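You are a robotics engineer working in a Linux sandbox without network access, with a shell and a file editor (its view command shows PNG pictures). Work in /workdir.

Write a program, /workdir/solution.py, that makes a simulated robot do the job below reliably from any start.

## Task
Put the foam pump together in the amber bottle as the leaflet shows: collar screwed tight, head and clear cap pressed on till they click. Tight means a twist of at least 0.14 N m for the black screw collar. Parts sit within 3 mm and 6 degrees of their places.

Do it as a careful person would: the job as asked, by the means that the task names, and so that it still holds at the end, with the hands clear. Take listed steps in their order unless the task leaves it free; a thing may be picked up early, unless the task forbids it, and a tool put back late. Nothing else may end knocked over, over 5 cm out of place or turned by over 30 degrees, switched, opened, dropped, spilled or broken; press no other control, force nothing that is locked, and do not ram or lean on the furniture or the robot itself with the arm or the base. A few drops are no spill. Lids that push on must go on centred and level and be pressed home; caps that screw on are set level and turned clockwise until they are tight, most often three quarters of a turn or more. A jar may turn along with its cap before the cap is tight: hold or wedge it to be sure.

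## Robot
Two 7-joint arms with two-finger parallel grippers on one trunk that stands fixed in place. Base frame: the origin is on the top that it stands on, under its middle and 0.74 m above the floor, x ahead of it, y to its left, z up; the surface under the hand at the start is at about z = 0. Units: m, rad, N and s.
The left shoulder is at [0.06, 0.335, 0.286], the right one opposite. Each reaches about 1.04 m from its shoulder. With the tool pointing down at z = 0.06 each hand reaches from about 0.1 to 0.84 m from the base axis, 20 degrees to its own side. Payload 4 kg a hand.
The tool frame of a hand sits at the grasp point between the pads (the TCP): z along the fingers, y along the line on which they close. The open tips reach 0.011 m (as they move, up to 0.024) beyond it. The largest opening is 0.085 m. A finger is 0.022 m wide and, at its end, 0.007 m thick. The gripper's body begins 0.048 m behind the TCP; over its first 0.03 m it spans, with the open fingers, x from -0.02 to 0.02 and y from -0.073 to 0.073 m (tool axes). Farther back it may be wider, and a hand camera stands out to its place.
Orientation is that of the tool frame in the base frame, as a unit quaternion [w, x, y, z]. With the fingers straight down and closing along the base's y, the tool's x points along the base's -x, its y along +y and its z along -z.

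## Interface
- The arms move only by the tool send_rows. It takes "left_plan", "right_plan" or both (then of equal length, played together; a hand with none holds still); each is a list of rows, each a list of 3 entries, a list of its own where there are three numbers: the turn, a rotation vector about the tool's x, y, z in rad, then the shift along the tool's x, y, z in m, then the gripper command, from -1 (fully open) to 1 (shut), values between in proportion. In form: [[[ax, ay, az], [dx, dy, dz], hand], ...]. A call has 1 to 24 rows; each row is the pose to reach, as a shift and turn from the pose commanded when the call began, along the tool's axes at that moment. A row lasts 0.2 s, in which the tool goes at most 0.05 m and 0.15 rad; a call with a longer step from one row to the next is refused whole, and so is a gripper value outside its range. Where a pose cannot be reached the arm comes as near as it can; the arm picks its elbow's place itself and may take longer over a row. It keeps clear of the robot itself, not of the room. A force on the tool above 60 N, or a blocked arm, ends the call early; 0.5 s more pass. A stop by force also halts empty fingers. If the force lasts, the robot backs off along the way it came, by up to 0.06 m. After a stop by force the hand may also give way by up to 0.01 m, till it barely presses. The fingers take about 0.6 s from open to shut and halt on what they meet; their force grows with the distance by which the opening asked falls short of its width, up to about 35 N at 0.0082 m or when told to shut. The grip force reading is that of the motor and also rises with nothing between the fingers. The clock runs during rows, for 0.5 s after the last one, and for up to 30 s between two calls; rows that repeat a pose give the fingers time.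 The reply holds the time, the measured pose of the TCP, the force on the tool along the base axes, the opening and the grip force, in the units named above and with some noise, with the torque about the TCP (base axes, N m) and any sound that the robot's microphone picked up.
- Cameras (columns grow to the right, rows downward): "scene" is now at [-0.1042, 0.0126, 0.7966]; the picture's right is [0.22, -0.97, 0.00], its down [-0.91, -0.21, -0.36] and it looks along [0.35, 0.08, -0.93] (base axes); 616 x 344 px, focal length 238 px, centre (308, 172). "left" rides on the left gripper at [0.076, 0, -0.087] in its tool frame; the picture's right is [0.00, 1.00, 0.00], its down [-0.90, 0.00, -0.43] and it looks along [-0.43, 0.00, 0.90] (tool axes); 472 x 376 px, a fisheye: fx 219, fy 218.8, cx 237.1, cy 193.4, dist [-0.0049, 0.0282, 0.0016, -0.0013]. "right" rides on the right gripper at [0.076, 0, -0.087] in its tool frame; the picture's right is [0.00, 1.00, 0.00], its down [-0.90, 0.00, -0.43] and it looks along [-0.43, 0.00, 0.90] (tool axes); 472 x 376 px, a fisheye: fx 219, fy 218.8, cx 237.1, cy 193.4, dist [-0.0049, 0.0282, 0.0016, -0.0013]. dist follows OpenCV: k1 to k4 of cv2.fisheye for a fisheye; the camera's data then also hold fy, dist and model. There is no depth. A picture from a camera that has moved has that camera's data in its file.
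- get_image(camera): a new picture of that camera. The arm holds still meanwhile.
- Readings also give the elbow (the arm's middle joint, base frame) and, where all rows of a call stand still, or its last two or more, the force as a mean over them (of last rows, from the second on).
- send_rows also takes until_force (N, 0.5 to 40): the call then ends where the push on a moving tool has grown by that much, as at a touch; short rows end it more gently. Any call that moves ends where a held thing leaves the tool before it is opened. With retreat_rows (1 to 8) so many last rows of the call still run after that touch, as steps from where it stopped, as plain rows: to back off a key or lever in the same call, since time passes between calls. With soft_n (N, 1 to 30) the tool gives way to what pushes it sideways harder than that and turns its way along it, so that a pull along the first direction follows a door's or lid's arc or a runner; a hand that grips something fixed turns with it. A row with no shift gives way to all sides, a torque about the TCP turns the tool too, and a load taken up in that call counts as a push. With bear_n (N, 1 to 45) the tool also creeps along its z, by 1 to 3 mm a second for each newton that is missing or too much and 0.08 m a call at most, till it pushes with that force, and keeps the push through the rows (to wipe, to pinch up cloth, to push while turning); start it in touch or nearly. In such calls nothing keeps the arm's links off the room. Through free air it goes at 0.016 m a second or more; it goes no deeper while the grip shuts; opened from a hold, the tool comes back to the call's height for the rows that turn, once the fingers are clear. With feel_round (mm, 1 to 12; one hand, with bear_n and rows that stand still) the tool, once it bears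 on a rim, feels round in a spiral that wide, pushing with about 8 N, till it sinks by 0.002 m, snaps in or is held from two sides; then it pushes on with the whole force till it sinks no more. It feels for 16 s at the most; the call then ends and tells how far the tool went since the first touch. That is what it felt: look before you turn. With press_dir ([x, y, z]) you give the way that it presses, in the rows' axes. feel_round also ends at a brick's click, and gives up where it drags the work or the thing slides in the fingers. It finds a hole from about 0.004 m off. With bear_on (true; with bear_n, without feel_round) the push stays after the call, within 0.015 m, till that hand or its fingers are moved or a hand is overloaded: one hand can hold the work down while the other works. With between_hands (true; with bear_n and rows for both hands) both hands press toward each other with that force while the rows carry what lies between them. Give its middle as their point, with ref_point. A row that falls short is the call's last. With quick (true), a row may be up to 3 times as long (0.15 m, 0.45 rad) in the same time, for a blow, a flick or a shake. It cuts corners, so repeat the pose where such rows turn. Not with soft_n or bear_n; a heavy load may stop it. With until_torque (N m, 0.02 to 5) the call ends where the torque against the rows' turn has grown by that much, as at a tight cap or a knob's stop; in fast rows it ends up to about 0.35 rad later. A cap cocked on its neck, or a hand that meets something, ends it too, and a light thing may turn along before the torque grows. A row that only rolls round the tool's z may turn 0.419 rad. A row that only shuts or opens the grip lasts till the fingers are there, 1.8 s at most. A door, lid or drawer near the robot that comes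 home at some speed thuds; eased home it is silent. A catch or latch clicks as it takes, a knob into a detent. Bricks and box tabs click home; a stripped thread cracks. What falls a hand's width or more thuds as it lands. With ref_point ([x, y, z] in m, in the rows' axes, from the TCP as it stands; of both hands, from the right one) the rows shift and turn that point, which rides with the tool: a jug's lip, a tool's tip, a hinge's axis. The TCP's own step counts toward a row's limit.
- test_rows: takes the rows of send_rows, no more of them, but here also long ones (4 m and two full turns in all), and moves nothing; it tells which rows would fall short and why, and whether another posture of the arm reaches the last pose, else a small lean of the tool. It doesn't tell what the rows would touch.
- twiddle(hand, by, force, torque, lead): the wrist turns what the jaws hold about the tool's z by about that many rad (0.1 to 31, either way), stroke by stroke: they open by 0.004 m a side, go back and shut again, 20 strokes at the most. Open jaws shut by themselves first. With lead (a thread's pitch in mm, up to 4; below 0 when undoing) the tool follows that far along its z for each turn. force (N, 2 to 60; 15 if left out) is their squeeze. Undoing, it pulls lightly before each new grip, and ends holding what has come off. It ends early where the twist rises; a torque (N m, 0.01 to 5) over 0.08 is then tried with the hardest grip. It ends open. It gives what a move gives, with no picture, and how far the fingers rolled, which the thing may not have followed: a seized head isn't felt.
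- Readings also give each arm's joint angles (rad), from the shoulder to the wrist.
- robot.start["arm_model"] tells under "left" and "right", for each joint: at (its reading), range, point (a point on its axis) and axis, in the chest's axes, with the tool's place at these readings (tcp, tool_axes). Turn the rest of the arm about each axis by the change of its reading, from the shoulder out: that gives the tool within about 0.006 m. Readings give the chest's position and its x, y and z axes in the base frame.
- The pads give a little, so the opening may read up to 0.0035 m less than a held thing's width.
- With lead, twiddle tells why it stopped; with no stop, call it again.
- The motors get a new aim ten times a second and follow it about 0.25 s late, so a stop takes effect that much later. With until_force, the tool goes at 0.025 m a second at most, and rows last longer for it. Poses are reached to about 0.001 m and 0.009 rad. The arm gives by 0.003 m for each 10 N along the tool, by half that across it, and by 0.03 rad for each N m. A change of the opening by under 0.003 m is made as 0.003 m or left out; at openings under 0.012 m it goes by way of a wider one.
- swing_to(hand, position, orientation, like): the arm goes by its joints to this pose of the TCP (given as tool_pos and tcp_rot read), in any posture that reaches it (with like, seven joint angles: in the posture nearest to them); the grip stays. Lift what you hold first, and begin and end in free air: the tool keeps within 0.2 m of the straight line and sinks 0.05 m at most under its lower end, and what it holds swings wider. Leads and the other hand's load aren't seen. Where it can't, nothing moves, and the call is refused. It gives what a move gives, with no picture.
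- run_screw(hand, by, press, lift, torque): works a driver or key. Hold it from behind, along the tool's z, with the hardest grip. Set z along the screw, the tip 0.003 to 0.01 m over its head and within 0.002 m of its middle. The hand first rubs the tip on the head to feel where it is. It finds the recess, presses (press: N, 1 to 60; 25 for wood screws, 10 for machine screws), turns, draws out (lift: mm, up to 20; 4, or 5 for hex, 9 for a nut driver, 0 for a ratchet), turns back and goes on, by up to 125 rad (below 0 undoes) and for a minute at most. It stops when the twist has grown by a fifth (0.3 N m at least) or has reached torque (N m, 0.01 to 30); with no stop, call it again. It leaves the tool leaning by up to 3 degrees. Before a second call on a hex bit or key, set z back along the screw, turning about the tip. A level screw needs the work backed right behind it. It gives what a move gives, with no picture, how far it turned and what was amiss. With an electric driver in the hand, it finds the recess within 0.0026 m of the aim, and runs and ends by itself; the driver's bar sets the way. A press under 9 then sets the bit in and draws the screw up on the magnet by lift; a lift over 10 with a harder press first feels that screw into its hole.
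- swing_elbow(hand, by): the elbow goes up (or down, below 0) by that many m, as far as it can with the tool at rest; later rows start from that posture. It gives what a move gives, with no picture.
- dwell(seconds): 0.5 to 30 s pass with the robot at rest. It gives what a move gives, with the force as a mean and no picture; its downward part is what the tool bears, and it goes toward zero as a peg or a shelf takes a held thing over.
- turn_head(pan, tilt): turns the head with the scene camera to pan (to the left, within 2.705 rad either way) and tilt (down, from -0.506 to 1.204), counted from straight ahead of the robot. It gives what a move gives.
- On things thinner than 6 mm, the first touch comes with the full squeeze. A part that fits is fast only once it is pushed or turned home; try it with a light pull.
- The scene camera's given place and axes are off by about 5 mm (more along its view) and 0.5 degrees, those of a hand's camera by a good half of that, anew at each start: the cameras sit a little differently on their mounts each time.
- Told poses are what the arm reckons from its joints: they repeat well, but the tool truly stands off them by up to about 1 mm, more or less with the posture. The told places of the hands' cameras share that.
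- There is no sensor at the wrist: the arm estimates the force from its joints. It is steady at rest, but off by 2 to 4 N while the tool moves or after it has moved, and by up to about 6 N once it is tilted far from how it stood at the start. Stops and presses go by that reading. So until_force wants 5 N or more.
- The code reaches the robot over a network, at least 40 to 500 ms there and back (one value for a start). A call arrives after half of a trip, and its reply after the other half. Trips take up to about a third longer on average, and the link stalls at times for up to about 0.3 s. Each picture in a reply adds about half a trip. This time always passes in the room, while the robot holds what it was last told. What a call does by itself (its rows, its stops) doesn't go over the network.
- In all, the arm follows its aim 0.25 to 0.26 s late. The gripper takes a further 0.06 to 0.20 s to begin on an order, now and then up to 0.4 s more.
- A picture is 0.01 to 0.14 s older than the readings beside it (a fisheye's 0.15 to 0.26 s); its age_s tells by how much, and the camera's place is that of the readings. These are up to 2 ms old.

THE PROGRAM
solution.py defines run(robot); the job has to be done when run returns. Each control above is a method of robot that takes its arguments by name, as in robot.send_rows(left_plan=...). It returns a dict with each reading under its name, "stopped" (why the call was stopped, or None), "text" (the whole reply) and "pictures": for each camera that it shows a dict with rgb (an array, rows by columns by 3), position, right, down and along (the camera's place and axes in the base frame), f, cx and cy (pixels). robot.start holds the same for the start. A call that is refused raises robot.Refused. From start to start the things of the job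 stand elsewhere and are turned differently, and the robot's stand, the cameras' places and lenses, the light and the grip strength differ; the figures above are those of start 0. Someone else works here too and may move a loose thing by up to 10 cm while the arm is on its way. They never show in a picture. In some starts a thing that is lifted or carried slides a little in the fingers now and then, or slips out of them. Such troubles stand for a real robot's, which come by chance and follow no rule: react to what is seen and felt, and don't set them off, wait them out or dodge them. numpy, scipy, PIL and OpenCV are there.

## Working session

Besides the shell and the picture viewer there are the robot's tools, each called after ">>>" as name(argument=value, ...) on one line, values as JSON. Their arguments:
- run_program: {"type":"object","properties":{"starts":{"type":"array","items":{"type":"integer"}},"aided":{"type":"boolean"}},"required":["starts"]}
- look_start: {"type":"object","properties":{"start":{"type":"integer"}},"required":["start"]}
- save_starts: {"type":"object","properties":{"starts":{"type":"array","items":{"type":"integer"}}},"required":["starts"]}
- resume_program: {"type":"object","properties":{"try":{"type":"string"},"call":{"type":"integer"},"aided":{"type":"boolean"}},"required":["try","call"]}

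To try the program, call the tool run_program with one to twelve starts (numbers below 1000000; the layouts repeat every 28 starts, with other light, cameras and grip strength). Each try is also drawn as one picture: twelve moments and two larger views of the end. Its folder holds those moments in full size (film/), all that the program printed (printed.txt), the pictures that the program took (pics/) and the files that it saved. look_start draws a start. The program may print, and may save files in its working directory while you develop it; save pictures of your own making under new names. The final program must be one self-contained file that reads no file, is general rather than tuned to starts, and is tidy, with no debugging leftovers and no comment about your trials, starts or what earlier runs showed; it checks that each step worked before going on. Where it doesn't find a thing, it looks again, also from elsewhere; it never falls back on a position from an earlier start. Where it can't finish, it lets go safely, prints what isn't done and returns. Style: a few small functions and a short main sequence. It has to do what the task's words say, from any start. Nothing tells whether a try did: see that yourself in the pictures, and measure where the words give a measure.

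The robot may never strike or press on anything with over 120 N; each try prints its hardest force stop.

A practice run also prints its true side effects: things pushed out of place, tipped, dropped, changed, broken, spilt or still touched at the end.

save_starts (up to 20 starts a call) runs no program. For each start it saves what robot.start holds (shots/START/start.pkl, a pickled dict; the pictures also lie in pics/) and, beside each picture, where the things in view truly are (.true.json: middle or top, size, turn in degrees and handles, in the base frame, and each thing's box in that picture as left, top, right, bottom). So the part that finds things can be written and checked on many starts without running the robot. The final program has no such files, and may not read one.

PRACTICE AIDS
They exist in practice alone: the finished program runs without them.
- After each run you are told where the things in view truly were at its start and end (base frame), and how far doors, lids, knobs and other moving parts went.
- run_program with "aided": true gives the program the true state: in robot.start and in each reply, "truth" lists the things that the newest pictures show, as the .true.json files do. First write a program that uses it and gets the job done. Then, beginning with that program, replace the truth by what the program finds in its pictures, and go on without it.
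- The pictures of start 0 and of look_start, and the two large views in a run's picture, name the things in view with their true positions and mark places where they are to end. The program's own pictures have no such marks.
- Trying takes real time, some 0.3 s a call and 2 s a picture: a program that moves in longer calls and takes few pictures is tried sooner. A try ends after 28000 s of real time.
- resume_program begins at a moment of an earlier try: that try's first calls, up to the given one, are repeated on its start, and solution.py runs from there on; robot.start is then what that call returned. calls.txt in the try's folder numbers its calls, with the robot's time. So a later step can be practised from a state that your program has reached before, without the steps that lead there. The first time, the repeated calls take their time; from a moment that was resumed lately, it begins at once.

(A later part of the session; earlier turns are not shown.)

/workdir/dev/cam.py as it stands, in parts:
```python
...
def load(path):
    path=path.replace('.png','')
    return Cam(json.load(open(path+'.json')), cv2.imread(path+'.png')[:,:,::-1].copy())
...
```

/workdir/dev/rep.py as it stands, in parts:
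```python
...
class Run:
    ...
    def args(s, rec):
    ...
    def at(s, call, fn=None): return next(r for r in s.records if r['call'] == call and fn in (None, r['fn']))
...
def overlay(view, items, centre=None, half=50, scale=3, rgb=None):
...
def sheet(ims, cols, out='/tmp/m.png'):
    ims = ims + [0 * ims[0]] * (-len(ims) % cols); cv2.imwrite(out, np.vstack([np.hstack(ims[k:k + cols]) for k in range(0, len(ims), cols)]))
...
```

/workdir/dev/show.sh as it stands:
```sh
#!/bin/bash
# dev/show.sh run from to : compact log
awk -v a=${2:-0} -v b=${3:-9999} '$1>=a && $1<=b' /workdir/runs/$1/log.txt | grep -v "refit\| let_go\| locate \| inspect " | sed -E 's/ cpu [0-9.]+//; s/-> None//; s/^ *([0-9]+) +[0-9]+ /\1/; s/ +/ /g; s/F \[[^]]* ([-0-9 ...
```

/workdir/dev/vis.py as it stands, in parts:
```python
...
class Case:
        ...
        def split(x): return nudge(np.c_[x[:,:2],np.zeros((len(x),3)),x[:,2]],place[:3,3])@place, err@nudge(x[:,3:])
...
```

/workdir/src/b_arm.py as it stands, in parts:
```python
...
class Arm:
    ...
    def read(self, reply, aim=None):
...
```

```bash
cd /workdir && cat > dev/slips.py <<'E'
import glob,re,sys,collections
tot=collections.Counter(); sl=collections.Counter()
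for f in sorted(glob.glob('runs/0[6-9]*/log.txt')+glob.glob('runs/059*/log.txt')+glob.glob('runs/1*/log.txt')):
    cur=None; n=0
    for l in open(f):
        m=re.match(r' *(\d+) +(\d+) +pick (\w+) (\w+) (?:w([\d.]+) )?g([\d.]+) tilt *(-?\d+) vert *(\d+) h *(-?\d+)',l)
        if m:
            cur=m.groups(); lying=abs(abs(int(cur[6]))-int(cur[7]))>30; key=(cur[2],'lying' if lying else 'up'); tot[key]+=1; drop=False; tg=None; n+=1
        if cur and ' grip ' in l and 'gf 0.' not in l and tg is None: tg=int(l.split()[1])
        if 'DROP' in l: drop=True
        if 'left the tool' in l and cur:
            sl[key]+=1; print(f.split('/')[1], 'pick#',n, key, cur[3:], 'dt', int(l.split()[1])-(tg or 0), l.split()[3])
for k in sorted(tot): print(k, sl[k], '/', tot[k])
E
python3 dev/slips.py
```

```text
059_start28 pick# 9 ('head', 'lying') ('right', None, '1.1', '-90', '0', '0') dt 174 swing_to
059_start30 pick# 2 ('barrel', 'lying') ('left', None, '2.4', '90', '4', '124') dt 3 send_rows
059_start30 pick# 8 ('head', 'lying') ('left', None, '2.2', '-105', '33', '24') dt 47 send_rows
061_start29 pick# 1 ('spring', 'up') ('right', '10.0', '1.0', '-0', '0', '52') dt 1 send_rows
062_start28 pick# 7 ('head', 'lying') ('left', '20.5', '3.1', '-150', '30', '0') dt 9 swing_to
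064_start45 pick# 2 ('barrel', 'lying') ('left', '39.0', '4.4', '-75', '16', '110') dt 5 swing_to
064_start49 pick# 2 ('barrel', 'lying') ('left', '28.5', '2.3', '-90', '11', '124') dt 6 swing_to
067_start51 pick# 2 ('barrel', 'up') ('right', '28.5', '1.5', '-0', '0', '122') dt 3 send_rows
067_start51 pick# 7 ('gauze', 'up') ('left', '9.0', '0.6', '-0', '0', '22') dt 5 swing_to
067_start56 pick# 6 ('gauze', 'up') ('left', '9.0', '0.6', '-0', '0', '22') dt 5 swing_to
067_start60 pick# 2 ('barrel', 'lying') ('right', '28.5', '2.3', '-90', '8', '124') dt 4 swing_to
067_start61 pick# 2 ('barrel', 'up') ('right', '28.5', '2.4', '-45', '45', '126') dt 268 swing_to
072_start55 pick# 6 ('spring', 'lying') ('right', '10.0', '3.0', '-90', '0', '56') dt 7 swing_to
072_start60 pick# 1 ('seal', 'up') ('left', '10.0', '4.4', '-0', '0', '17') dt 26 send_rows
072_start60 pick# 2 ('barrel', 'lying') ('right', '28.5', '2.3', '-90', '9', '124') dt 3 swing_to
072_start61 pick# 8 ('gauze', 'lying') ('left', '9.0', '2.1', '90', '0', '4') dt 6 swing_to
072_start61 pick# 9 ('gauze', 'lying') ('right', '9.0', '2.5', '-90', '0', '22') dt 4 swing_to
072_start61 pick# 10 ('gauze', 'lying') ('right', '9.0', '2.5', '90', '0', '22') dt 7 swing_to
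072_start61 pick# 11 ('gauze', 'up') ('right', '9.0', '0.5', '-0', '0', '20') dt 2 send_rows
072_start61 pick# 12 ('gauze', 'lying') ('right', '9.0', '2.5', '90', '1', '22') dt 8 swing_to
072_start65 pick# 1 ('seal', 'up') ('left', '10.0', '4.4', '-0', '0', '17') dt 4 swing_to
('barrel', 'lying') 5 / 32
('barrel', 'up') 2 / 23
('cap', 'lying') 0 / 6
('cap', 'up') 0 / 39
('collar', 'lying') 0 / 3
('collar', 'up') 0 / 48
('gauze', 'lying') 4 / 11
('gauze', 'up') 3 / 46
('head', 'lying') 3 / 60
('head', 'up') 0 / 20
('piston', 'lying') 0 / 10
('piston', 'up') 0 / 36
('seal', 'up') 2 / 59
('spring', 'lying') 1 / 3
('spring', 'up') 1 / 51
```

```bash
cd /workdir && ls runs/072_start55 runs/072_start55/film | head -40; python3 - <<'E'
import sys; sys.path.insert(0,'dev')
import pickle
d=pickle.load(open('runs/072_start55/records.pkl','rb'))
for r in d['records']:
    if r['fn']=='spot' and 196<r['call']<260:
        print(r['call'], [ (a[1] if a[0]=='raw' else a[0]) for a in r['args'][1:]], r['truth']['pump spring']['centre'], r['truth']['leaflet']['centre'] if 'leaflet' in r['truth'] else list(r['truth']))
E
cat dev/rep.py
```

```text
runs/072_start55:
calls.txt
film
film.png
log.txt
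pics
printed.txt
records.pkl
solution.py

runs/072_start55/film:
00_0s.png
01_137s.png
02_268s.png
03_465s.png
04_730s.png
05_905s.png
06_1119s.png
07_1350s.png
08_1485s.png
09_1591s.png
10_1706s.png
11_1888s.png
204 ['thing', 'list', array([ 0.3879, -0.0558,  0.    ]), 0.13] [0.406, -0.005, 0.008] [0.415, 0.183, 0.133]
208 ['thing', 'list', array([ 3.33092994e-01, -3.59368375e-02,  3.46944695e-18]), 0.21] [0.406, -0.005, 0.008] [0.415, 0.183, 0.133]
214 ['thing', 'list', array([ 6.03092516e-01, -3.54291708e-02,  3.46944695e-18]), 0.21] [0.406, -0.005, 0.008] [0.415, 0.183, 0.133]
218 ['thing', 'list', array([ 3.33544253e-01, -2.75936413e-01,  3.46944695e-18]), 0.21] [0.406, -0.005, 0.008] [0.415, 0.183, 0.133]
224 ['thing', 'list', array([ 0.12019325, -0.21204112,  0.        ]), 0.04] [0.406, -0.005, 0.008] [0.415, 0.183, 0.133]
233 ['thing', 'list', array([ 0.10429302, -0.21340584,  0.        ]), 0.04] [0.406, -0.005, 0.008] [0.415, 0.183, 0.133]
238 ['thing', 'list', array([3.32641734e-01, 2.04062738e-01, 3.46944695e-18]), 0.21] [0.406, -0.005, 0.008] [0.415, 0.183, 0.133]
245 ['thing', 'list', array([ 6.03543776e-01, -2.75428747e-01,  3.46944695e-18]), 0.21] [0.406, -0.005, 0.008] [0.415, 0.183, 0.133]
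249 ['thing', 'list', array([ 6.30934709e-02, -3.64445042e-02,  3.46944695e-18]), 0.21] [0.406, -0.005, 0.008] [0.415, 0.183, 0.133]
259 ['thing', 'list', array([ 0.10393086, -0.21711185,  0.        ]), 0.04] [0.406, -0.005, 0.008] [0.415, 0.183, 0.133]
"""Replay of records: load(run) -> list of records; args(rec) rebuilds bench and views with the current sources."""
import sys, pickle, time, glob, os
exec(''.join(open(f).read() for f in sorted(glob.glob('/workdir/src/[a-z]_*.py'))) + open('/workdir/dev/aid.py').read())
np.set_printoptions(precision=3, suppress=True, linewidth=170)
SHORT = {t.name: k for k, t in dict(seal=SEAL, barrel=BARREL, spring=SPRING, piston=PISTON, collar=COLLAR, gauze=GAUZE, head=HEAD, cap=CAP, bottle=BOTTLE, board=BOARD, leaflet=LEAFLET).items()}
class R: pass
def mm(v): return '[' + ' '.join('%.1f' % (1000 * x) for x in np.ravel(v)) + ']'
def grasp_of(d):
    b = d.get('band') or dict(low=0, width=d['width'])
    return Grasp(d['tool'], min((x for p in PARTS for x in p.bands), key=lambda x: abs(x.low - b['low']) + abs(x.width - b['width'])), d['opening'], d['cost'])
class Run:
    def __init__(s, name):
        s.dir = name if os.path.isdir(name) else glob.glob(f'/workdir/runs/{name}')[0]; s.name = os.path.basename(s.dir)
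        d = pickle.load(open(s.dir + '/records.pkl', 'rb')); s.records, s.pics, s.start = d['records'], d['pics'], d['start']
    def pic(s, i): return dict(s.pics[i], rgb=cv2.imdecode(s.pics[i]['rgb'], 1))
    def bench(s, snap):
        r = R(); r.start = s.start; b = Bench(r)
        for k, v in snap.items():
            if k not in ('places', 'fitted', 'parking', 'arms'): setattr(b, k, v)
        b.places = {NAMES[k]: v for k, v in snap['places'].items()}; b.fitted = {NAMES[k]: v for k, v in snap['fitted'].items()}
        b.parking = {a: snap['parking'][a.side] for a in b.arms if a.side in snap['parking']}
        for a, d in zip(b.arms, snap['arms']):
            d = dict(d); a.chain.low, a.chain.high = d.pop('low'), d.pop('high'); vars(a).update(d)
            a.shunned = list(getattr(a, 'shunned', [])); a.part = NAMES.get(a.part); a.grasp = a.grasp and grasp_of(a.grasp)
        return b
    def args(s, rec):
        box = []
        def un(a):
            k = a[0]
            if k == 'view':
                p = un(a[1]); side = a[3] if isinstance(a[3], (str, type(None))) else next((x.side for x in box[0].arms if np.allclose(x.camera_error, a[3])), None); v = View(p, a[2], side and box[0].arms[side == 'right']); v.rgb = p['rgb']; v.frame = a[4] if len(a) > 4 else v.frame; return v
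            if k == 'pic': return s.pic(a[1])
            if k == 'thing': return NAMES[a[1]]
            if k == 'arm': return box[0].arms[a[1] == 'right']
            if k == 'bench': box.append(s.bench(a[1])); return box[0]
            if k == 'grasp': return grasp_of(a[1])
            if k == 'list': return [un(x) for x in a[1]]
            return a[1]
        return [un(a) for a in rec['args']]
    def of(s, fn, thing=None):
        return [r for r in s.records if r['fn'] == fn and (thing is None or subject(r) is thing)]
    def at(s, call, fn=None): return next(r for r in s.records if r['call'] == call and fn in (None, r['fn']))
def subject(rec):
    for a in rec['args']:
        if a[0] == 'thing': return NAMES[a[1]]
    return next((NAMES[a['part']] for a in rec['args'][0][1]['arms'] if a['part']), None)
def off(thing, place, truth):
    t = truth.get(thing.name)
    if not t or place is None: return '?'
    mid = (place @ [0.0035 * (thing is HEAD), 0, thing.height / 2, 1])[:3]
    return mm(mid - t['centre']) + ' tilt %.0f/%d' % (np.degrees(np.arccos(np.clip(place[2, 2], -1, 1))), t['tilt'])
def overlay(view, items, centre=None, half=50, scale=3, rgb=None):
    rgb = view.rgb if rgb is None else rgb
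    if centre is None: x0, y0, w, h = 0, 0, rgb.shape[1], rgb.shape[0]
    else: u = view.pixels(np.array([centre]))[0]; x0, y0, w, h = int(u[0]) - half, int(u[1]) - half, 2 * half, 2 * half
    im = cv2.warpAffine(np.ascontiguousarray(rgb[:, :, ::-1]), np.array([[scale, 0, -x0 * scale], [0, scale, -y0 * scale]], float), (int(w * scale), int(h * scale)), flags=cv2.INTER_CUBIC)
    im = (255 * (im / 255.) ** .8).astype(np.uint8)
    for k, (thing, place) in enumerate(items):
        pts = Match(thing, view, []).outline(place, 0.)[0]
        if not len(pts): continue
        a, b = np.split(view.pixels(pts, place), 2)
        for u in ((a + b) / 2 - [x0, y0]) * scale: cv2.circle(im, (int(u[0] * 16), int(u[1] * 16)), 10, [(0, 255, 0), (255, 0, 255), (0, 255, 255)][k % 3], -1, cv2.LINE_AA, 4)
    return im
def sheet(ims, cols, out='/tmp/m.png'):
    ims = ims + [0 * ims[0]] * (-len(ims) % cols); cv2.imwrite(out, np.vstack([np.hstack(ims[k:k + cols]) for k in range(0, len(ims), cols)]))
def label(im, s): cv2.putText(im, s, (3, 13), 0, 0.45, (0, 255, 255), 1); return im
```

```bash
cd /workdir && cat > /tmp/a.py <<'E'
exec(open('/workdir/dev/rep.py').read())
r=Run('072_start55'); ims=[]
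for c in (204,208):
    rec=r.at(c,'spot'); b,t,views,cen,rad=r.args(rec)
    for v in views: ims.append(overlay(v,[],np.array([0.406,-0.005,0.008]),half=70,scale=2))
for c,p in ((224,[.105,-.213,.014]),(259,[.105,-.213,.014])):
    rec=r.at(c,'spot'); b,t,views,cen,rad=r.args(rec)
    for v in views[:2]: ims.append(overlay(v,[],np.array(p),half=70,scale=2))
sheet(ims,4)
E
python3 /tmp/a.py
```

```text
(no output)
```

View /tmp/m.png

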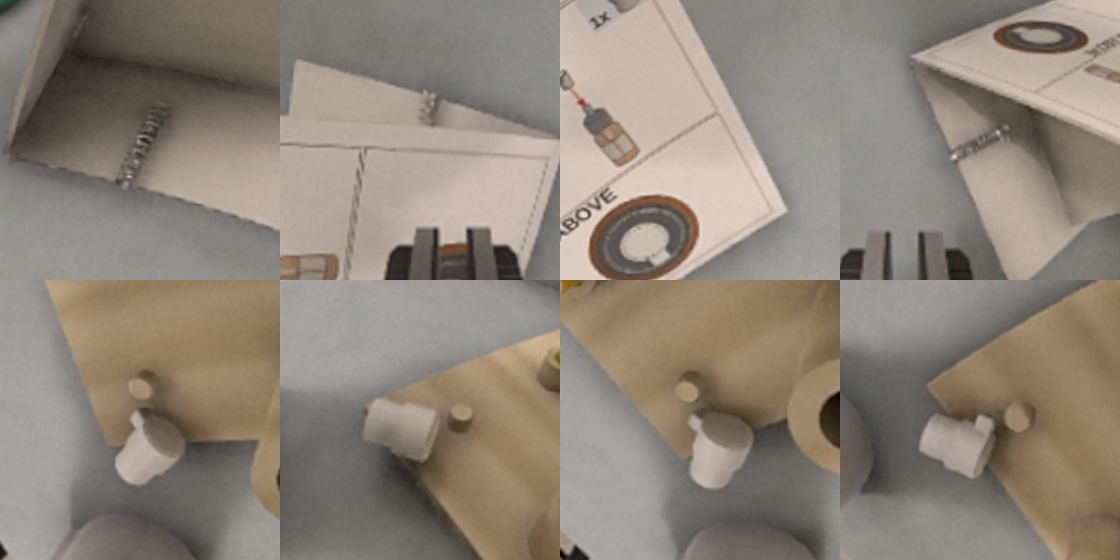

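```bash
cd /workdir && for s in 57 60; do echo == $s; grep "TROUBLE\|DROP\|SLID\|STOP\|spot spring\|pick \|moved" runs/072_start$s/log.txt | sed -E 's/ cpu [0-9.]+//; s/ +/ /g' | cut -c1-150; done
```

```text
== 57
 26 94 spot spring -> True q0.38/381 [0.8 1.0 0.0] tilt 0/0
 32 141 pick seal right w10.0 g4.4 tilt -0 vert 0 h 17 op 5
 70 231 pick barrel right w28.5 g2.3 tilt 45 vert 36 h126 op 9
 104 321 spot spring -> True q0.33/167 [1.1 0.7 -0.0] tilt 0/0
 104 321 pick spring right w10.0 g1.0 tilt -0 vert 0 h 52 op 9
 112 337 DROP pump spring at [100.5 111.2 209.1]
 113 338 SLID spring [1.2 -67.6 166.3] up in tool [-0. -0.082 -0.997] tilt 91 w 0.0396 in send_rows
 113 338 TROUBLE it slipped out of the fingers
 114 340 TRUTH moved spring [0.101, 0.195, 0.009] -> [0.101, 0.194, 0.005] tilt 90
 128 367 spot spring -> True q0.43/151 [-0.7 0.0 0.0] tilt 90/90
 128 367 TROUBLE neither hand can get at it
 146 414 spot spring -> True q0.41/239 [-0.0 1.5 -0.0] tilt 90/90
 146 414 TROUBLE neither hand can get at it
 163 462 spot spring -> True q0.44/260 [-0.3 1.7 0.1] tilt 90/90
 163 462 pick spring left w10.0 g2.7 tilt 45 vert 45 h 42 op 6
 185 522 spot spring -> True q0.39/229 [0.0 -1.0 0.0] tilt 180/180
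 185 522 TROUBLE neither hand can get at it
 201 586 spot spring -> True q0.35/207 [-0.2 -0.4 0.0] tilt 180/180
 201 586 TROUBLE neither hand can get at it
 216 650 spot spring -> True q0.45/216 [-0.2 -1.2 0.0] tilt 0/180
 216 650 pick spring right w10.0 g1.0 tilt -0 vert 0 h 52 op 9
 234 704 TRUTH moved spring [0.174, 0.168, 0.112] -> [0.174, 0.168, 0.092] tilt 179
 245 727 pick piston right w13.5 g0.1 tilt -0 vert 0 h 38 op 9
 274 797 pick collar right w46.7 g0.1 tilt -0 vert 0 h 22 op 9
 282 820 DROP black screw collar at [243.2 16.0 112.8]
 283 821 SLID collar [25.2 67.0 81.3] up in tool [ 0.051 0.048 -0.998] tilt 165 w 0.078 in send_rows
 283 821 TROUBLE it slipped out of the fingers
 297 860 pick collar left w46.7 g0.9 tilt 135 vert 45 h 10 op 9
 308 906 TRUTH moved collar [0.319, 0.029, 0.021] -> [0.321, 0.039, 0.019] tilt 180
 314 924 TRUTH moved collar [0.35, -0.073, 0.024] -> [0.35, -0.068, 0.024] tilt 90
 320 934 pick collar left w46.7 g0.4 tilt 60 vert 30 h 12 op 9
 348 989 TRUTH moved collar [0.172, 0.169, 0.126] -> [0.172, 0.166, 0.126] tilt 0
 370 1045 TRUTH moved piston [0.172, 0.166, 0.134] -> [0.202, 0.166, 0.134] tilt 0
 370 1045 TRUTH moved collar [0.171, 0.166, 0.126] -> [0.201, 0.166, 0.126] tilt 0
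 378 1117 STOP twiddle the twist at the wrist rose to the torque asked for
 384 1133 TRUTH moved piston [0.202, 0.166, 0.134] -> [0.172, 0.166, 0.134] tilt 0
 384 1133 TRUTH moved collar [0.201, 0.167, 0.119] -> [0.171, 0.166, 0.119] tilt 0
 399 1160 pick gauze left w9.0 g0.5 tilt -0 vert 0 h 22 op 9
 408 1184 DROP yellow gauze insert at [150.1 -12.5 182.0]
 409 1186 SLID gauze [-3.2 -11.7 139.6] up in tool [-0.001 -0.004 -1. ] tilt 91 w 0.0393 in send_rows
 409 1186 TROUBLE it slipped out of the fingers
 410 1193 TRUTH moved gauze [0.154, -0.001, 0.016] -> [0.153, -0.004, 0.014] tilt 90
 419 1206 pick gauze right w9.0 g2.5 tilt 90 vert 0 h 22 op 9
 441 1265 TRUTH moved piston [0.172, 0.166, 0.134] -> [0.177, 0.168, 0.135] tilt 4
 441 1265 TRUTH moved gauze [0.172, 0.166, 0.16] -> [0.177, 0.169, 0.161] tilt 4
 441 1265 TRUTH moved collar [0.172, 0.166, 0.119] -> [0.175, 0.168, 0.12] tilt 2
 442 1267 TRUTH moved bottle [0.173, 0.167, 0.057] -> [0.183, 0.154, 0.062] tilt 16
 442 1267 TRUTH moved piston [0.177, 0.168, 0.135] -> [0.199, 0.138, 0.136] tilt 17
 442 1267 TRUTH moved gauze [0.177, 0.169, 0.161] -> [0.204, 0.133, 0.161] tilt 17
 442 1267 TRUTH moved collar [0.175, 0.168, 0.12] -> [0.196, 0.141, 0.122] tilt 16
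 443 1270 TRUTH moved bottle [0.183, 0.154, 0.062] -> [0.172, 0.166, 0.057] tilt 0
 443 1270 TRUTH moved piston [0.199, 0.138, 0.136] -> [0.172, 0.166, 0.134] tilt 0
 443 1270 TRUTH moved gauze [0.204, 0.133, 0.161] -> [0.172, 0.166, 0.16] tilt 0
 443 1270 TRUTH moved collar [0.196, 0.141, 0.122] -> [0.172, 0.166, 0.119] tilt 0
 456 1303 pick head left w20.5 g1.1 tilt 90 vert 0 h 0 op 9
 469 1342 refused swing_to it found no way there; nothing moved
 483 1370 TRUTH moved bottle [0.172, 0.166, 0.057] -> [0.156, 0.164, 0.061] tilt 15
 483 1370 TRUTH moved piston [0.172, 0.166, 0.134] -> [0.136, 0.161, 0.136] tilt 18
 483 1370 TRUTH moved gauze [0.172, 0.166, 0.16] -> [0.127, 0.16, 0.161] tilt 18
 483 1370 TRUTH moved collar [0.172, 0.166, 0.119] -> [0.14, 0.161, 0.122] tilt 15
 483 1370 TRUTH moved head [0.173, 0.169, 0.165] -> [0.127, 0.162, 0.166] tilt 18
 484 1374 TRUTH moved bottle [0.156, 0.164, 0.061] -> [0.172, 0.166, 0.057] tilt 0
 484 1374 TRUTH moved piston [0.136, 0.161, 0.136] -> [0.172, 0.166, 0.134] tilt 0
 484 1374 TRUTH moved gauze [0.127, 0.16, 0.161] -> [0.173, 0.166, 0.16] tilt 0
 484 1374 TRUTH moved collar [0.14, 0.161, 0.122] -> [0.172, 0.166, 0.119] tilt 0
 484 1374 TRUTH moved head [0.127, 0.162, 0.166] -> [0.173, 0.169, 0.165] tilt 1
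 508 1407 TRUTH moved head [0.173, 0.168, 0.164] -> [0.173, 0.168, 0.16] tilt 1
 519 1426 pick cap right w46.3 g0.2 tilt -0 vert 0 h 50 op 9
== 60
 28 92 spot spring -> True q0.32/302 [0.3 1.0 -0.0] tilt 0/0
 33 129 pick seal left w10.0 g4.4 tilt -0 vert 0 h 17 op 5
 55 188 SLID seal [-0.1 1.1 -3.3] up in tool [-0.003 0. -1. ] tilt 14 w 0.0091 in send_rows
 59 191 STOP send_rows stopped in row 1 (left hand): the held thing left the tool; the commanded pose is now the measured one
 59 191 SLID seal [0.0 0.1 5.6] up in tool [-0.003 0. -1. ] tilt 0 w 0.0084 in send_rows
 82 256 pick barrel right w28.5 g2.3 tilt -90 vert 9 h124 op 9
 91 283 STOP swing_to stopped (right hand): the held thing left the tool; the commanded pose is now the measured one
 91 283 SLID barrel [-4.5 -20.0 53.3] up in tool [ 0.12 0.021 -0.993] tilt 81 w 0.0259 in swing_to
 91 283 STOPPED swing right [ 2.126 -1.045 1.848 1.922 1.272 1.253 -2.187] [ 2.237 -0.949 1.656 1.984 0.938 1.295 -1.626] [[ 0.483 -0.479 0.078]
 91 283 TROUBLE it slipped out of the fingers
 92 286 TRUTH moved barrel [0.475, -0.389, 0.012] -> [0.497, -0.374, 0.012] tilt 81
 106 335 pick barrel right w28.5 g2.3 tilt -90 vert 9 h124 op 9
 142 442 spot spring -> True q0.27/154 [0.3 1.6 0.0] tilt 0/0
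 142 442 pick spring right w10.0 g1.7 tilt -30 vert 30 h 56 op 9
 150 461 DROP pump spring at [267.7 -288.6 131.4]
 151 463 SLID spring [-31.7 -69.1 46.1] up in tool [ 0.333 0.407 -0.85 ] tilt 90 w 0.0395 in send_rows
 151 463 TROUBLE it slipped out of the fingers
 172 516 spot spring -> True q0.38/257 [-0.5 0.2 -0.0] tilt 90/90
 172 516 TROUBLE neither hand can get at it
 188 559 spot spring -> True q0.40/263 [-0.1 0.3 0.0] tilt 90/90
 188 559 TROUBLE neither hand can get at it
 204 615 spot spring -> True q0.42/254 [-0.1 1.3 -0.0] tilt 90/90
 204 615 TROUBLE neither hand can get at it
 219 669 spot spring -> True q0.43/250 [0.6 0.7 0.0] tilt 90/90
 219 669 pick spring right w10.0 g2.7 tilt 60 vert 30 h 58 op 9
 236 720 TRUTH moved spring [0.175, -0.235, 0.108] -> [0.174, -0.236, 0.092] tilt 180
 246 743 pick piston right w13.5 g0.1 tilt -15 vert 15 h 36 op 9
 277 829 pick collar left w46.7 g0.2 tilt -15 vert 15 h 22 op 9
 288 862 DROP black screw collar at [313.2 -314.5 173.1]
 289 863 SLID collar [-147.9 81.4 96.0] up in tool [ 0.193 -0.139 -0.971] tilt 110 w 0.0763 in send_rows
 289 863 TROUBLE it slipped out of the fingers
 290 866 TRUTH moved collar [0.326, -0.177, 0.026] -> [0.208, -0.193, 0.023] tilt 90
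 308 905 pick collar right w46.7 g1.0 tilt-120 vert 30 h 2 op 9
 327 970 pick collar right w46.7 g0.5 tilt -90 vert 1 h 12 op 9
 335 1000 SLID collar [-0.4 -1.0 5.8] up in tool [ 0.27 -0.081 -0.959] tilt 79 w 0.0458 in swing_to
 343 1018 TRUTH moved bottle [0.176, -0.236, 0.057] -> [0.172, -0.236, 0.057] tilt 1
 359 1070 TRUTH moved bottle [0.171, -0.236, 0.057] -> [0.17, -0.146, 0.057] tilt 0
 359 1070 TRUTH moved seal [0.171, -0.236, 0.112] -> [0.171, -0.146, 0.112] tilt 0
 359 1070 TRUTH moved barrel [0.171, -0.236, 0.069] -> [0.17, -0.146, 0.069] tilt 0
 359 1070 TRUTH moved piston [0.171, -0.236, 0.134] -> [0.171, -0.146, 0.134] tilt 0
 359 1070 TRUTH moved collar [0.171, -0.236, 0.126] -> [0.17, -0.145, 0.126] tilt 0
 367 1147 TRUTH moved collar [0.17, -0.145, 0.126] -> [0.17, -0.145, 0.12] tilt 0
 375 1175 STOP twiddle the twist at the wrist rose to the torque asked for
 381 1199 TRUTH moved bottle [0.171, -0.145, 0.057] -> [0.171, -0.236, 0.057] tilt 0
 381 1199 TRUTH moved barrel [0.171, -0.146, 0.069] -> [0.171, -0.236, 0.069] tilt 0
 381 1199 TRUTH moved piston [0.171, -0.146, 0.134] -> [0.171, -0.236, 0.134] tilt 0
 381 1199 TRUTH moved collar [0.171, -0.145, 0.119] -> [0.171, -0.236, 0.119] tilt 0
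 393 1229 pick gauze right w9.0 g0.5 tilt -0 vert 0 h 22 op 9
 401 1252 DROP yellow gauze insert at [299.6 -400.0 127.2]
 402 1254 SLID gauze [-13.9 -4.1 86.8] up in tool [ 0.032 -0.012 -0.999] tilt 90 w 0.0392 in send_rows
 402 1254 TROUBLE it slipped out of the fingers
 413 1289 pick gauze right w9.0 g2.5 tilt 90 vert 0 h 22 op 9
 446 1375 pick head right w24.0 g1.5 tilt 120 vert 60 h 14 op 9
 459 1431 TRUTH moved head [0.399, -0.226, 0.015] -> [0.397, -0.233, 0.014] tilt 89
 460 1432 TRUTH moved head [0.397, -0.233, 0.014] -> [0.397, -0.253, 0.011] tilt 90
 465 1446 pick head right w20.5 g1.1 tilt -90 vert 0 h 0 op 9
 481 1487 TRUTH moved gauze [0.169, -0.235, 0.159] -> [0.172, -0.236, 0.16] tilt 180
 509 1546 TRUTH moved head [0.17, -0.238, 0.164] -> [0.169, -0.238, 0.16] tilt 0
 524 1592 pick cap right w46.3 g0.1 tilt -0 vert 0 h 28 op 9
 532 1609 TROUBLE the hand can't bring it to the bottle
 538 1618 TROUBLE the hand can't bring it to the bottle
 556 1658 pick cap left w46.3 g0.1 tilt -0 vert 0 h 22 op 9
```

```bash
cd /workdir && for s in 66 47; do echo == $s; grep "TROUBLE\|DROP\|SLID\|STOP\|pick \|moved\|astray" runs/072_start$s/log.txt | sed -E 's/ cpu [0-9.]+//; s/ +/ /g' | cut -c1-190; done
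```

```text
== 66
 40 138 pick seal left w10.0 g4.4 tilt -0 vert 0 h 17 op 5
 51 162 swing astray left [-1.597 -1.292 -2.046 0.503 2.119 -1.602 0.766] [-1.73 -0.575 -2.579 1.253 2.773 -1.068 -0.313] got [-1.658 -0.609 -2.429 1.243 2.663 -1.107 -0.246]
 82 250 pick barrel left w28.5 g2.4 tilt -45 vert 45 h126 op 9
 115 360 pick spring left w10.0 g1.7 tilt -30 vert 30 h 56 op 9
 134 412 TRUTH moved spring [0.119, -0.205, 0.11] -> [0.12, -0.205, 0.092] tilt 0
 147 433 pick piston left w13.5 g0.1 tilt -0 vert 0 h 38 op 9
 176 502 pick collar left w46.7 g0.1 tilt -0 vert 0 h 22 op 9
 188 531 DROP black screw collar at [352.8 -234.0 177.6]
 189 532 SLID collar [-18.1 -50.9 136.8] up in tool [-0.063 0.249 -0.966] tilt 0 w 0.0775 in send_rows
 189 532 TROUBLE it slipped out of the fingers
 208 581 pick collar left w46.7 g0.1 tilt -0 vert 0 h 22 op 9
 254 680 TRUTH moved bottle [0.122, -0.204, 0.057] -> [0.156, -0.121, 0.057] tilt 0
 254 680 TRUTH moved barrel [0.122, -0.203, 0.069] -> [0.156, -0.12, 0.069] tilt 0
 254 680 TRUTH moved piston [0.122, -0.203, 0.134] -> [0.156, -0.12, 0.134] tilt 0
 254 680 TRUTH moved collar [0.122, -0.204, 0.126] -> [0.156, -0.121, 0.126] tilt 0
 263 763 TRUTH moved collar [0.156, -0.121, 0.126] -> [0.156, -0.12, 0.123] tilt 0
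 271 846 TRUTH moved collar [0.156, -0.121, 0.123] -> [0.156, -0.121, 0.119] tilt 0
 271 846 STOP twiddle the twist at the wrist rose to the torque asked for
 276 861 TRUTH moved bottle [0.156, -0.121, 0.057] -> [0.121, -0.204, 0.057] tilt 0
 276 861 TRUTH moved barrel [0.155, -0.12, 0.069] -> [0.122, -0.203, 0.069] tilt 0
 276 861 TRUTH moved piston [0.156, -0.12, 0.134] -> [0.122, -0.203, 0.134] tilt 0
 276 861 TRUTH moved collar [0.156, -0.121, 0.119] -> [0.121, -0.204, 0.119] tilt 0
 290 901 pick gauze right w9.0 g0.5 tilt -0 vert 0 h 22 op 9
 313 952 pick head right w24.0 g1.7 tilt 120 vert 60 h 14 op 4
 321 988 DROP white pump head at [356.6 -553.7 73.4]
 322 989 SLID head [-52.3 27.5 4.6] up in tool [ 0.67 -0.311 -0.674] tilt 180 w 0.0543 in send_rows
 322 989 TROUBLE it slipped out of the fingers
 342 1040 pick head right w24.0 g2.6 tilt 120 vert 60 h 8 op 6
 355 1100 TRUTH moved head [0.374, 0.197, 0.015] -> [0.377, 0.202, 0.011] tilt 89
 366 1131 pick head right w30.5 g2.3 tilt 60 vert 31 h 21 op 9
 372 1168 TRUTH moved leaflet [0.312, -0.025, 0.133] -> [0.309, -0.01, 0.133] tilt 0
 372 1168 STOP swing_to stopped (right hand): the arm was blocked (hand on something outside); the commanded pose is now the measured one
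 372 1168 STOPPED swing right [ 1.171 0.972 1.342 1.957 0.572 -0.033 -1.398] [ 1.395 1.254 0.98 1.78 0.638 -0.096 -1.639] [[ 0.683 -0.328 0.271]
 372 1168 TROUBLE the right arm was stopped: stopped (right hand): the arm was blocked (hand on something outside); the commanded pose is now the measured one
 400 1239 pick head right w30.5 g2.3 tilt 60 vert 31 h 21 op 9
 405 1294 TROUBLE no free way for the right arm
 433 1371 pick head right w30.5 g2.6 tilt 105 vert 16 h 23 op 9
 443 1401 refused swing_to it found no way there; nothing moved
 445 1402 refused swing_to it found no way there; nothing moved
 447 1403 refused swing_to it found no way there; nothing moved
 448 1403 refused swing_to it found no way there; nothing moved
 448 1403 swing astray right [ 0.401 1.232 -1.094 0.956 0.716 1.468 -1.913] [ 0.561 1.384 -1.404 0.849 1.037 1.571 -1.983] got [ 0.541 1.302 -1.199 0.871 0.843 1.503 -1.927]
 455 1415 refused swing_to it found no way there; nothing moved
 457 1416 refused swing_to it found no way there; nothing moved
 459 1418 refused swing_to it found no way there; nothing moved
 460 1418 refused swing_to it found no way there; nothing moved
 460 1418 swing astray right [ 0.459 1.363 -1.222 0.955 0.866 1.503 -1.913] [ 0.561 1.384 -1.404 0.849 1.037 1.571 -1.983] got [ 0.548 1.325 -1.211 0.88 0.855 1.492 -1.918]
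 473 1449 refused swing_to it found no way there; nothing moved
 475 1451 refused swing_to it found no way there; nothing moved
 524 1557 TRUTH moved head [0.123, -0.2, 0.164] -> [0.123, -0.2, 0.16] tilt 1
 535 1588 pick cap left w46.3 g0.2 tilt -15 vert 15 h 24 op 9
 543 1611 DROP clear dust cap at [392.4 -321.6 255.9]
 544 1612 SLID cap [-228.7 39.2 211.1] up in tool [-0. -0.335 -0.942] tilt 35 w 0.076 in send_rows
 544 1612 TROUBLE it slipped out of the fingers
 545 1615 TRUTH moved cap [0.601, -0.221, 0.036] -> [0.609, -0.199, 0.024] tilt 90
 572 1699 pick cap right w46.3 g0.4 tilt 75 vert 15 h 26 op 9
 578 1711 TRUTH moved cap [0.608, -0.199, 0.023] -> [0.602, -0.193, 0.023] tilt 90
 610 1747 TRUTH moved bottle [0.121, -0.203, 0.057] -> [0.124, -0.203, 0.058] tilt 3
 610 1747 TRUTH moved collar [0.121, -0.203, 0.119] -> [0.127, -0.202, 0.12] tilt 3
 610 1747 SLID cap [1.8 0.6 -2.3] up in tool [-0.881 0.004 -0.473] tilt 174 w 0.0445 in send_rows
 611 1748 TRUTH moved collar [0.127, -0.202, 0.12] -> [0.122, -0.203, 0.119] tilt 0
 611 1748 SLID cap [-2.5 0.1 -1.2] up in tool [-0.877 0.001 -0.481] tilt 175 w 0.0445 in send_rows
 670 1802 TROUBLE it does not go in
 674 1815 TRUTH moved cap [0.501, -0.318, 0.041] -> [0.499, -0.342, 0.023] tilt 89
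 675 1817 TRUTH moved cap [0.499, -0.342, 0.023] -> [0.496, -0.342, 0.024] tilt 90
 686 1835 pick cap right w46.3 g0.5 tilt -90 vert 0 h 24 op 9
 696 1856 TROUBLE the amber bottle is no longer where it was
== 47
 31 129 pick seal right w10.0 g4.4 tilt -0 vert 0 h 17 op 5
 68 228 pick barrel left w28.5 g1.4 tilt -0 vert 0 h122 op 9
 77 262 DROP pump barrel at [227.8 -54.3 281.1]
 78 263 SLID barrel [-99.2 -17.1 131.0] up in tool [ 0.032 0.012 -0.999] tilt 170 w 0.0579 in send_rows
 78 263 TROUBLE it slipped out of the fingers
 79 266 TRUTH moved barrel [0.149, -0.104, 0.07] -> [0.064, -0.099, 0.017] tilt 76
 79 266 TRUTH moved gauze [0.112, -0.125, 0.031] -> [0.088, -0.156, 0.014] tilt 90
 79 266 TRUTH moved head [0.057, -0.156, 0.011] -> [0.054, -0.156, 0.011] tilt 90
 92 283 pick barrel left w28.0 g2.0 tilt -75 vert 3 h 90 op 4
 105 318 TRUTH moved barrel [0.427, -0.074, 0.059] -> [0.419, -0.076, 0.059] tilt 9
 106 320 TRUTH moved barrel [0.419, -0.076, 0.059] -> [0.36, -0.098, 0.065] tilt 20
 107 324 TRUTH moved barrel [0.36, -0.098, 0.065] -> [0.196, -0.12, 0.186] tilt 47
 108 326 TRUTH moved barrel [0.196, -0.12, 0.186] -> [0.306, -0.11, 0.085] tilt 66
 110 331 TRUTH moved barrel [0.306, -0.11, 0.085] -> [0.416, -0.394, 0.174] tilt 37
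 111 335 TRUTH moved barrel [0.416, -0.394, 0.174] -> [0.534, -0.114, 0.101] tilt 72
 114 343 TRUTH moved barrel [0.534, -0.114, 0.101] -> [0.445, -0.119, 0.245] tilt 80
 115 346 TRUTH moved barrel [0.445, -0.119, 0.245] -> [0.412, -0.002, 0.199] tilt 96
 117 351 TRUTH moved barrel [0.412, -0.002, 0.199] -> [0.259, -0.342, 0.218] tilt 44
 118 356 TRUTH moved barrel [0.259, -0.342, 0.218] -> [0.161, -0.023, 0.136] tilt 59
 120 362 TRUTH moved barrel [0.162, -0.023, 0.136] -> [0.478, -0.079, 0.17] tilt 72
 122 368 TRUTH moved barrel [0.478, -0.079, 0.17] -> [0.668, -0.031, 0.206] tilt 95
 124 380 TRUTH moved barrel [0.668, -0.031, 0.205] -> [0.334, -0.176, 0.197] tilt 100
 126 385 TRUTH moved barrel [0.334, -0.176, 0.198] -> [0.347, -0.218, 0.21] tilt 98
 128 392 TRUTH moved barrel [0.347, -0.218, 0.21] -> [0.492, -0.209, 0.179] tilt 91
 130 395 TRUTH moved barrel [0.493, -0.209, 0.179] -> [0.543, -0.178, 0.19] tilt 81
 132 401 TRUTH moved barrel [0.543, -0.178, 0.19] -> [0.401, 0.045, 0.313] tilt 85
 133 404 TRUTH moved barrel [0.401, 0.045, 0.313] -> [0.284, 0.185, 0.21] tilt 100
 135 413 TRUTH moved barrel [0.283, 0.185, 0.209] -> [0.373, 0.278, 0.202] tilt 90
 137 420 TRUTH moved barrel [0.373, 0.278, 0.202] -> [0.421, 0.283, 0.335] tilt 92
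 138 422 TRUTH moved barrel [0.421, 0.283, 0.335] -> [0.54, 0.382, 0.411] tilt 102
 139 425 TRUTH moved barrel [0.54, 0.382, 0.411] -> [0.629, 0.318, 0.225] tilt 106
 140 429 TRUTH moved barrel [0.629, 0.318, 0.225] -> [0.547, 0.228, 0.21] tilt 96
 142 435 TRUTH moved barrel [0.547, 0.228, 0.21] -> [0.593, 0.332, 0.21] tilt 82
 143 438 TRUTH moved barrel [0.593, 0.332, 0.21] -> [0.609, 0.352, 0.168] tilt 71
 145 444 TRUTH moved barrel [0.609, 0.352, 0.167] -> [0.635, 0.033, 0.209] tilt 60
 146 448 TRUTH moved barrel [0.635, 0.033, 0.209] -> [0.332, -0.151, 0.208] tilt 57
 147 450 TRUTH moved barrel [0.332, -0.151, 0.208] -> [0.105, 0.062, 0.192] tilt 87
 149 458 TRUTH moved barrel [0.105, 0.062, 0.192] -> [-0.01, -0.18, 0.134] tilt 62
 151 463 TRUTH moved barrel [-0.01, -0.18, 0.134] -> [0.023, -0.154, 0.184] tilt 79
 152 467 TRUTH moved barrel [0.023, -0.154, 0.184] -> [0.218, -0.15, 0.211] tilt 83
 153 469 TRUTH moved barrel [0.218, -0.15, 0.211] -> [0.176, -0.162, 0.151] tilt 79
 155 472 TRUTH moved barrel [0.176, -0.162, 0.151] -> [0.209, -0.157, 0.179] tilt 87
 156 480 TRUTH moved barrel [0.209, -0.157, 0.179] -> [0.009, -0.131, 0.091] tilt 95
 157 482 TRUTH moved barrel [0.009, -0.131, 0.091] -> [0.007, -0.228, 0.206] tilt 106
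 159 488 TRUTH moved barrel [0.007, -0.228, 0.206] -> [0.132, 0.069, 0.143] tilt 62
 161 490 TRUTH moved barrel [0.132, 0.069, 0.143] -> [0.118, 0.159, 0.171] tilt 49
 162 493 TRUTH moved barrel [0.118, 0.159, 0.171] -> [0.085, 0.072, 0.016] tilt 86
 194 594 TROUBLE the pump barrel is nowhere to be seen
 260 819 pick barrel right w28.5 g2.3 tilt -90 vert 4 h124 op 9
 298 927 pick spring left w10.0 g1.0 tilt -0 vert 0 h 52 op 9
 314 960 TRUTH moved spring [0.195, 0.152, 0.112] -> [0.195, 0.152, 0.092] tilt 0
 328 993 pick piston left w22.0 g1.4 tilt 105 vert 9 h 2 op 9
 337 1018 DROP teal piston at [298.0 -71.7 96.8]
 338 1020 SLID piston [11.5 -0.3 67.1] up in tool [-0.124 0.005 -0.992] tilt 96 w 0.0519 in send_rows
 338 1020 TROUBLE it slipped out of the fingers
 352 1053 pick piston right w13.5 g1.5 tilt 90 vert 6 h 34 op 9
 385 1145 pick collar right w46.7 g0.1 tilt -0 vert 0 h 22 op 9
 402 1195 TRUTH moved bottle [0.197, 0.152, 0.057] -> [0.196, 0.152, 0.061] tilt 0
 402 1195 TRUTH moved seal [0.197, 0.152, 0.112] -> [0.195, 0.152, 0.116] tilt 0
 402 1195 TRUTH moved barrel [0.196, 0.152, 0.069] -> [0.195, 0.153, 0.073] tilt 0
 402 1195 TRUTH moved piston [0.196, 0.152, 0.134] -> [0.195, 0.152, 0.138] tilt 1
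 407 1200 TRUTH moved bottle [0.195, 0.15, 0.063] -> [0.195, 0.151, 0.057] tilt 0
 440 1334 STOP twiddle the twist at the wrist rose to the torque asked for
 460 1389 pick gauze left w9.0 g2.1 tilt 90 vert 0 h 6 op 9
 468 1406 DROP yellow gauze insert at [102.7 -187.0 93.0]
 469 1408 TRUTH moved head [0.054, -0.156, 0.011] -> [0.051, -0.154, 0.011] tilt 90
 469 1408 SLID gauze [-47.8 -12.7 72.7] up in tool [-0.087 0.043 -0.995] tilt 90 w 0.0387 in send_rows
 469 1408 TROUBLE it slipped out of the fingers
 470 1410 TRUTH moved gauze [0.044, -0.2, 0.005] -> [0.039, -0.199, 0.005] tilt 90
 483 1436 pick gauze left w9.0 g2.5 tilt -90 vert 0 h 22 op 9
 519 1553 pick head left w20.5 g1.2 tilt -90 vert 0 h 0 op 6
 539 1620 SLID head [3.3 -0.1 0.0] up in tool [1. 0.001 0.009] tilt 1 w 0.0195 in send_rows
 541 1624 TRUTH moved bottle [0.195, 0.151, 0.057] -> [0.189, 0.135, 0.061] tilt 17
 541 1624 TRUTH moved piston [0.195, 0.151, 0.134] -> [0.182, 0.113, 0.136] tilt 18
 541 1624 TRUTH moved gauze [0.195, 0.151, 0.16] -> [0.179, 0.105, 0.16] tilt 18
 541 1624 TRUTH moved collar [0.195, 0.151, 0.119] -> [0.183, 0.118, 0.122] tilt 17
 541 1624 TRUTH moved head [0.192, 0.153, 0.169] -> [0.175, 0.104, 0.169] tilt 19
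 542 1629 TRUTH moved bottle [0.189, 0.135, 0.061] -> [0.195, 0.151, 0.057] tilt 0
 542 1629 TRUTH moved piston [0.182, 0.113, 0.136] -> [0.195, 0.151, 0.134] tilt 0
 542 1629 TRUTH moved gauze [0.179, 0.105, 0.16] -> [0.195, 0.151, 0.16] tilt 0
 542 1629 TRUTH moved collar [0.183, 0.118, 0.122] -> [0.195, 0.151, 0.119] tilt 0
 542 1629 TRUTH moved head [0.175, 0.104, 0.169] -> [0.192, 0.153, 0.169] tilt 1
 572 1676 TRUTH moved head [0.192, 0.153, 0.164] -> [0.192, 0.152, 0.16] tilt 1
 584 1711 pick cap right w46.3 g0.2 tilt -0 vert 0 h 50 op 9
```

```bash
cd /workdir && dev/show.sh 072_start57 424 445 190; sed -n '436,446p' runs/072_start57/calls.txt | cut -c1-200; echo; dev/show.sh 072_start57 470 486 190;  echo; dev/show.sh 072_start47 525 545 190
```

```text
425 confirm gauze -> q0.57/106 [1.2 0.1 -0.5] tilt 90/90
427 move right touch 6.0 True at [157.3 8.0 33.8] short [0.2 0.3 -0.2] Fz 0.7 w [27.2]
428 grip right [6.0] -> [9.2] gf 18.6 Fz 0.8
429 put right 
436 watchers right -> 
438 check_hold right -> q0.45/141 [-0.2 0.6 0.2] tilt 0/1
438 confirm bottle -> q0.22/1640 [-0.8 1.3 -0.5] tilt 0/0
440 move right touch 6.0 True at [182.5 149.7 172.6] short [-0.1 -0.4 1.8] Fz 4. w [8.8]
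441 TRUTH moved piston [0.172, 0.166, 0.134] -> [0.177, 0.168, 0.135] tilt 4
441 TRUTH moved gauze [0.172, 0.166, 0.16] -> [0.177, 0.169, 0.161] tilt 4
441 TRUTH moved collar [0.172, 0.166, 0.119] -> [0.175, 0.168, 0.12] tilt 2
441 grip right [27.0] -> [26.8] gf 0.1 Fz 2.8
442 TRUTH moved bottle [0.173, 0.167, 0.057] -> [0.183, 0.154, 0.062] tilt 16
442 TRUTH moved piston [0.177, 0.168, 0.135] -> [0.199, 0.138, 0.136] tilt 17
442 TRUTH moved gauze [0.177, 0.169, 0.161] -> [0.204, 0.133, 0.161] tilt 17
442 TRUTH moved collar [0.175, 0.168, 0.12] -> [0.196, 0.141, 0.122] tilt 16
443 TRUTH moved bottle [0.183, 0.154, 0.062] -> [0.172, 0.166, 0.057] tilt 0
443 TRUTH moved piston [0.199, 0.138, 0.136] -> [0.172, 0.166, 0.134] tilt 0
443 TRUTH moved gauze [0.204, 0.133, 0.161] -> [0.172, 0.166, 0.16] tilt 0
443 TRUTH moved collar [0.196, 0.141, 0.122] -> [0.172, 0.166, 0.119] tilt 0
436 1259.9 s swing_to
437 1260.0 s get_image
438 1260.1 s get_image
439 1261.3 s send_rows
440 1264.4 s send_rows
441 1265.4 s send_rows
442 1267.2 s send_rows
443 1269.7 s swing_to
444 1277.3 s swing_to
445 1279.6 s swing_to
446 1279.7 s get_image

476 watchers left -> 
478 check_hold left -> q0.17/447 [-0.5 0.6 0.7] tilt 0/1
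478 confirm bottle -> q0.19/1619 [-0.8 0.4 -0.5] tilt 0/0
480 move left touch 6.0 True at [156.4 165.1 155.2] short [0.6 0.7 2.1] Fz 7.6 w [20.0]
481 move left touch 18.0 True at [156.9 165.7 149.6] short [0.5 0.6 5.4] Fz 14. w [20.0]
482 move left touch None False at [156.7 165.4 149.9] short [0.3 0.3 5.7] Fz 1.7 w [38.0]
482 grip left [38.5] -> [38.0] gf 0.0 Fz 1.7
483 TRUTH moved bottle [0.172, 0.166, 0.057] -> [0.156, 0.164, 0.061] tilt 15
483 TRUTH moved piston [0.172, 0.166, 0.134] -> [0.136, 0.161, 0.136] tilt 18
483 TRUTH moved gauze [0.172, 0.166, 0.16] -> [0.127, 0.16, 0.161] tilt 18
483 TRUTH moved collar [0.172, 0.166, 0.119] -> [0.14, 0.161, 0.122] tilt 15
483 TRUTH moved head [0.173, 0.169, 0.165] -> [0.127, 0.162, 0.166] tilt 18
484 TRUTH moved bottle [0.156, 0.164, 0.061] -> [0.172, 0.166, 0.057] tilt 0
484 TRUTH moved piston [0.136, 0.161, 0.136] -> [0.172, 0.166, 0.134] tilt 0
484 TRUTH moved gauze [0.127, 0.16, 0.161] -> [0.173, 0.166, 0.16] tilt 0
484 TRUTH moved collar [0.14, 0.161, 0.122] -> [0.172, 0.166, 0.119] tilt 0
484 TRUTH moved head [0.127, 0.162, 0.166] -> [0.173, 0.169, 0.165] tilt 1

525 confirm head -> q0.32/238 [-0.4 -2.1 -0.4] tilt 90/90
527 move left touch 6.0 True at [48.4 -171.2 28.5] short [0.6 -0.1 0.2] Fz 0.2 w [32.1]
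528 grip left [17.5] -> [20.1] gf 17.2 Fz 0.2
529 put left 
534 watchers left -> 
536 check_hold left -> q0.23/448 [-0.5 0.0 -1.8] tilt 0/1
536 confirm bottle -> q0.20/1007 [-0.0 -0.3 -0.5] tilt 0/0
538 move left touch 6.0 True at [189.3 135.4 154.4] short [-0.1 -0.0 1.3] Fz 4. w [20.1]
539 SLID head [3.3 -0.1 0.0] up in tool [1. 0.001 0.009] tilt 1 w 0.0195 in send_rows
539 move left touch 18.0 True at [189.6 136.1 148.5] short [0.3 0.7 5.1] Fz 13.1 w [19.5]
540 grip left [32.5] -> [32.7] gf 0.1 Fz -0.3
541 TRUTH moved bottle [0.195, 0.151, 0.057] -> [0.189, 0.135, 0.061] tilt 17
541 TRUTH moved piston [0.195, 0.151, 0.134] -> [0.182, 0.113, 0.136] tilt 18
541 TRUTH moved gauze [0.195, 0.151, 0.16] -> [0.179, 0.105, 0.16] tilt 18
541 TRUTH moved collar [0.195, 0.151, 0.119] -> [0.183, 0.118, 0.122] tilt 17
541 TRUTH moved head [0.192, 0.153, 0.169] -> [0.175, 0.104, 0.169] tilt 19
542 TRUTH moved bottle [0.189, 0.135, 0.061] -> [0.195, 0.151, 0.057] tilt 0
542 TRUTH moved piston [0.182, 0.113, 0.136] -> [0.195, 0.151, 0.134] tilt 0
542 TRUTH moved gauze [0.179, 0.105, 0.16] -> [0.195, 0.151, 0.16] tilt 0
542 TRUTH moved collar [0.183, 0.118, 0.122] -> [0.195, 0.151, 0.119] tilt 0
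542 TRUTH moved head [0.175, 0.104, 0.169] -> [0.192, 0.153, 0.169] tilt 1
```

```bash
cd /workdir && grep -H "moved bottle" runs/06[4-9]*/log.txt runs/07*/log.txt | awk '$NF>=3' | sed -E 's/ +/ /g' | cut -c6-150
```

```text
064_start38/log.txt: 576 1740 TRUTH moved bottle [0.121, -0.204, 0.057] -> [0.118, -0.203, 0.058] tilt 3
064_start40/log.txt: 117 359 TRUTH moved bottle [0.166, -0.204, 0.057] -> [0.167, -0.208, 0.058] tilt 4
067_start60/log.txt: 371 1115 TRUTH moved bottle [0.176, -0.233, 0.057] -> [0.172, -0.216, 0.062] tilt 17
067_start60/log.txt: 372 1116 TRUTH moved bottle [0.172, -0.216, 0.062] -> [0.176, -0.228, 0.058] tilt 5
067_start61/log.txt: 250 456 TRUTH moved bottle [0.166, -0.217, 0.057] -> [0.161, -0.212, 0.059] tilt 6
067_start63/log.txt: 408 1220 TRUTH moved bottle [0.205, 0.109, 0.057] -> [0.208, 0.108, 0.058] tilt 3
072_start47/log.txt: 541 1624 TRUTH moved bottle [0.195, 0.151, 0.057] -> [0.189, 0.135, 0.061] tilt 17
072_start56/log.txt: 444 1287 TRUTH moved bottle [0.163, 0.182, 0.057] -> [0.169, 0.166, 0.062] tilt 16
072_start57/log.txt: 442 1267 TRUTH moved bottle [0.173, 0.167, 0.057] -> [0.183, 0.154, 0.062] tilt 16
072_start57/log.txt: 483 1370 TRUTH moved bottle [0.172, 0.166, 0.057] -> [0.156, 0.164, 0.061] tilt 15
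072_start63/log.txt: 387 1054 TRUTH moved bottle [0.195, 0.109, 0.057] -> [0.205, 0.108, 0.06] tilt 10
072_start66/log.txt: 610 1747 TRUTH moved bottle [0.121, -0.203, 0.057] -> [0.124, -0.203, 0.058] tilt 3
```

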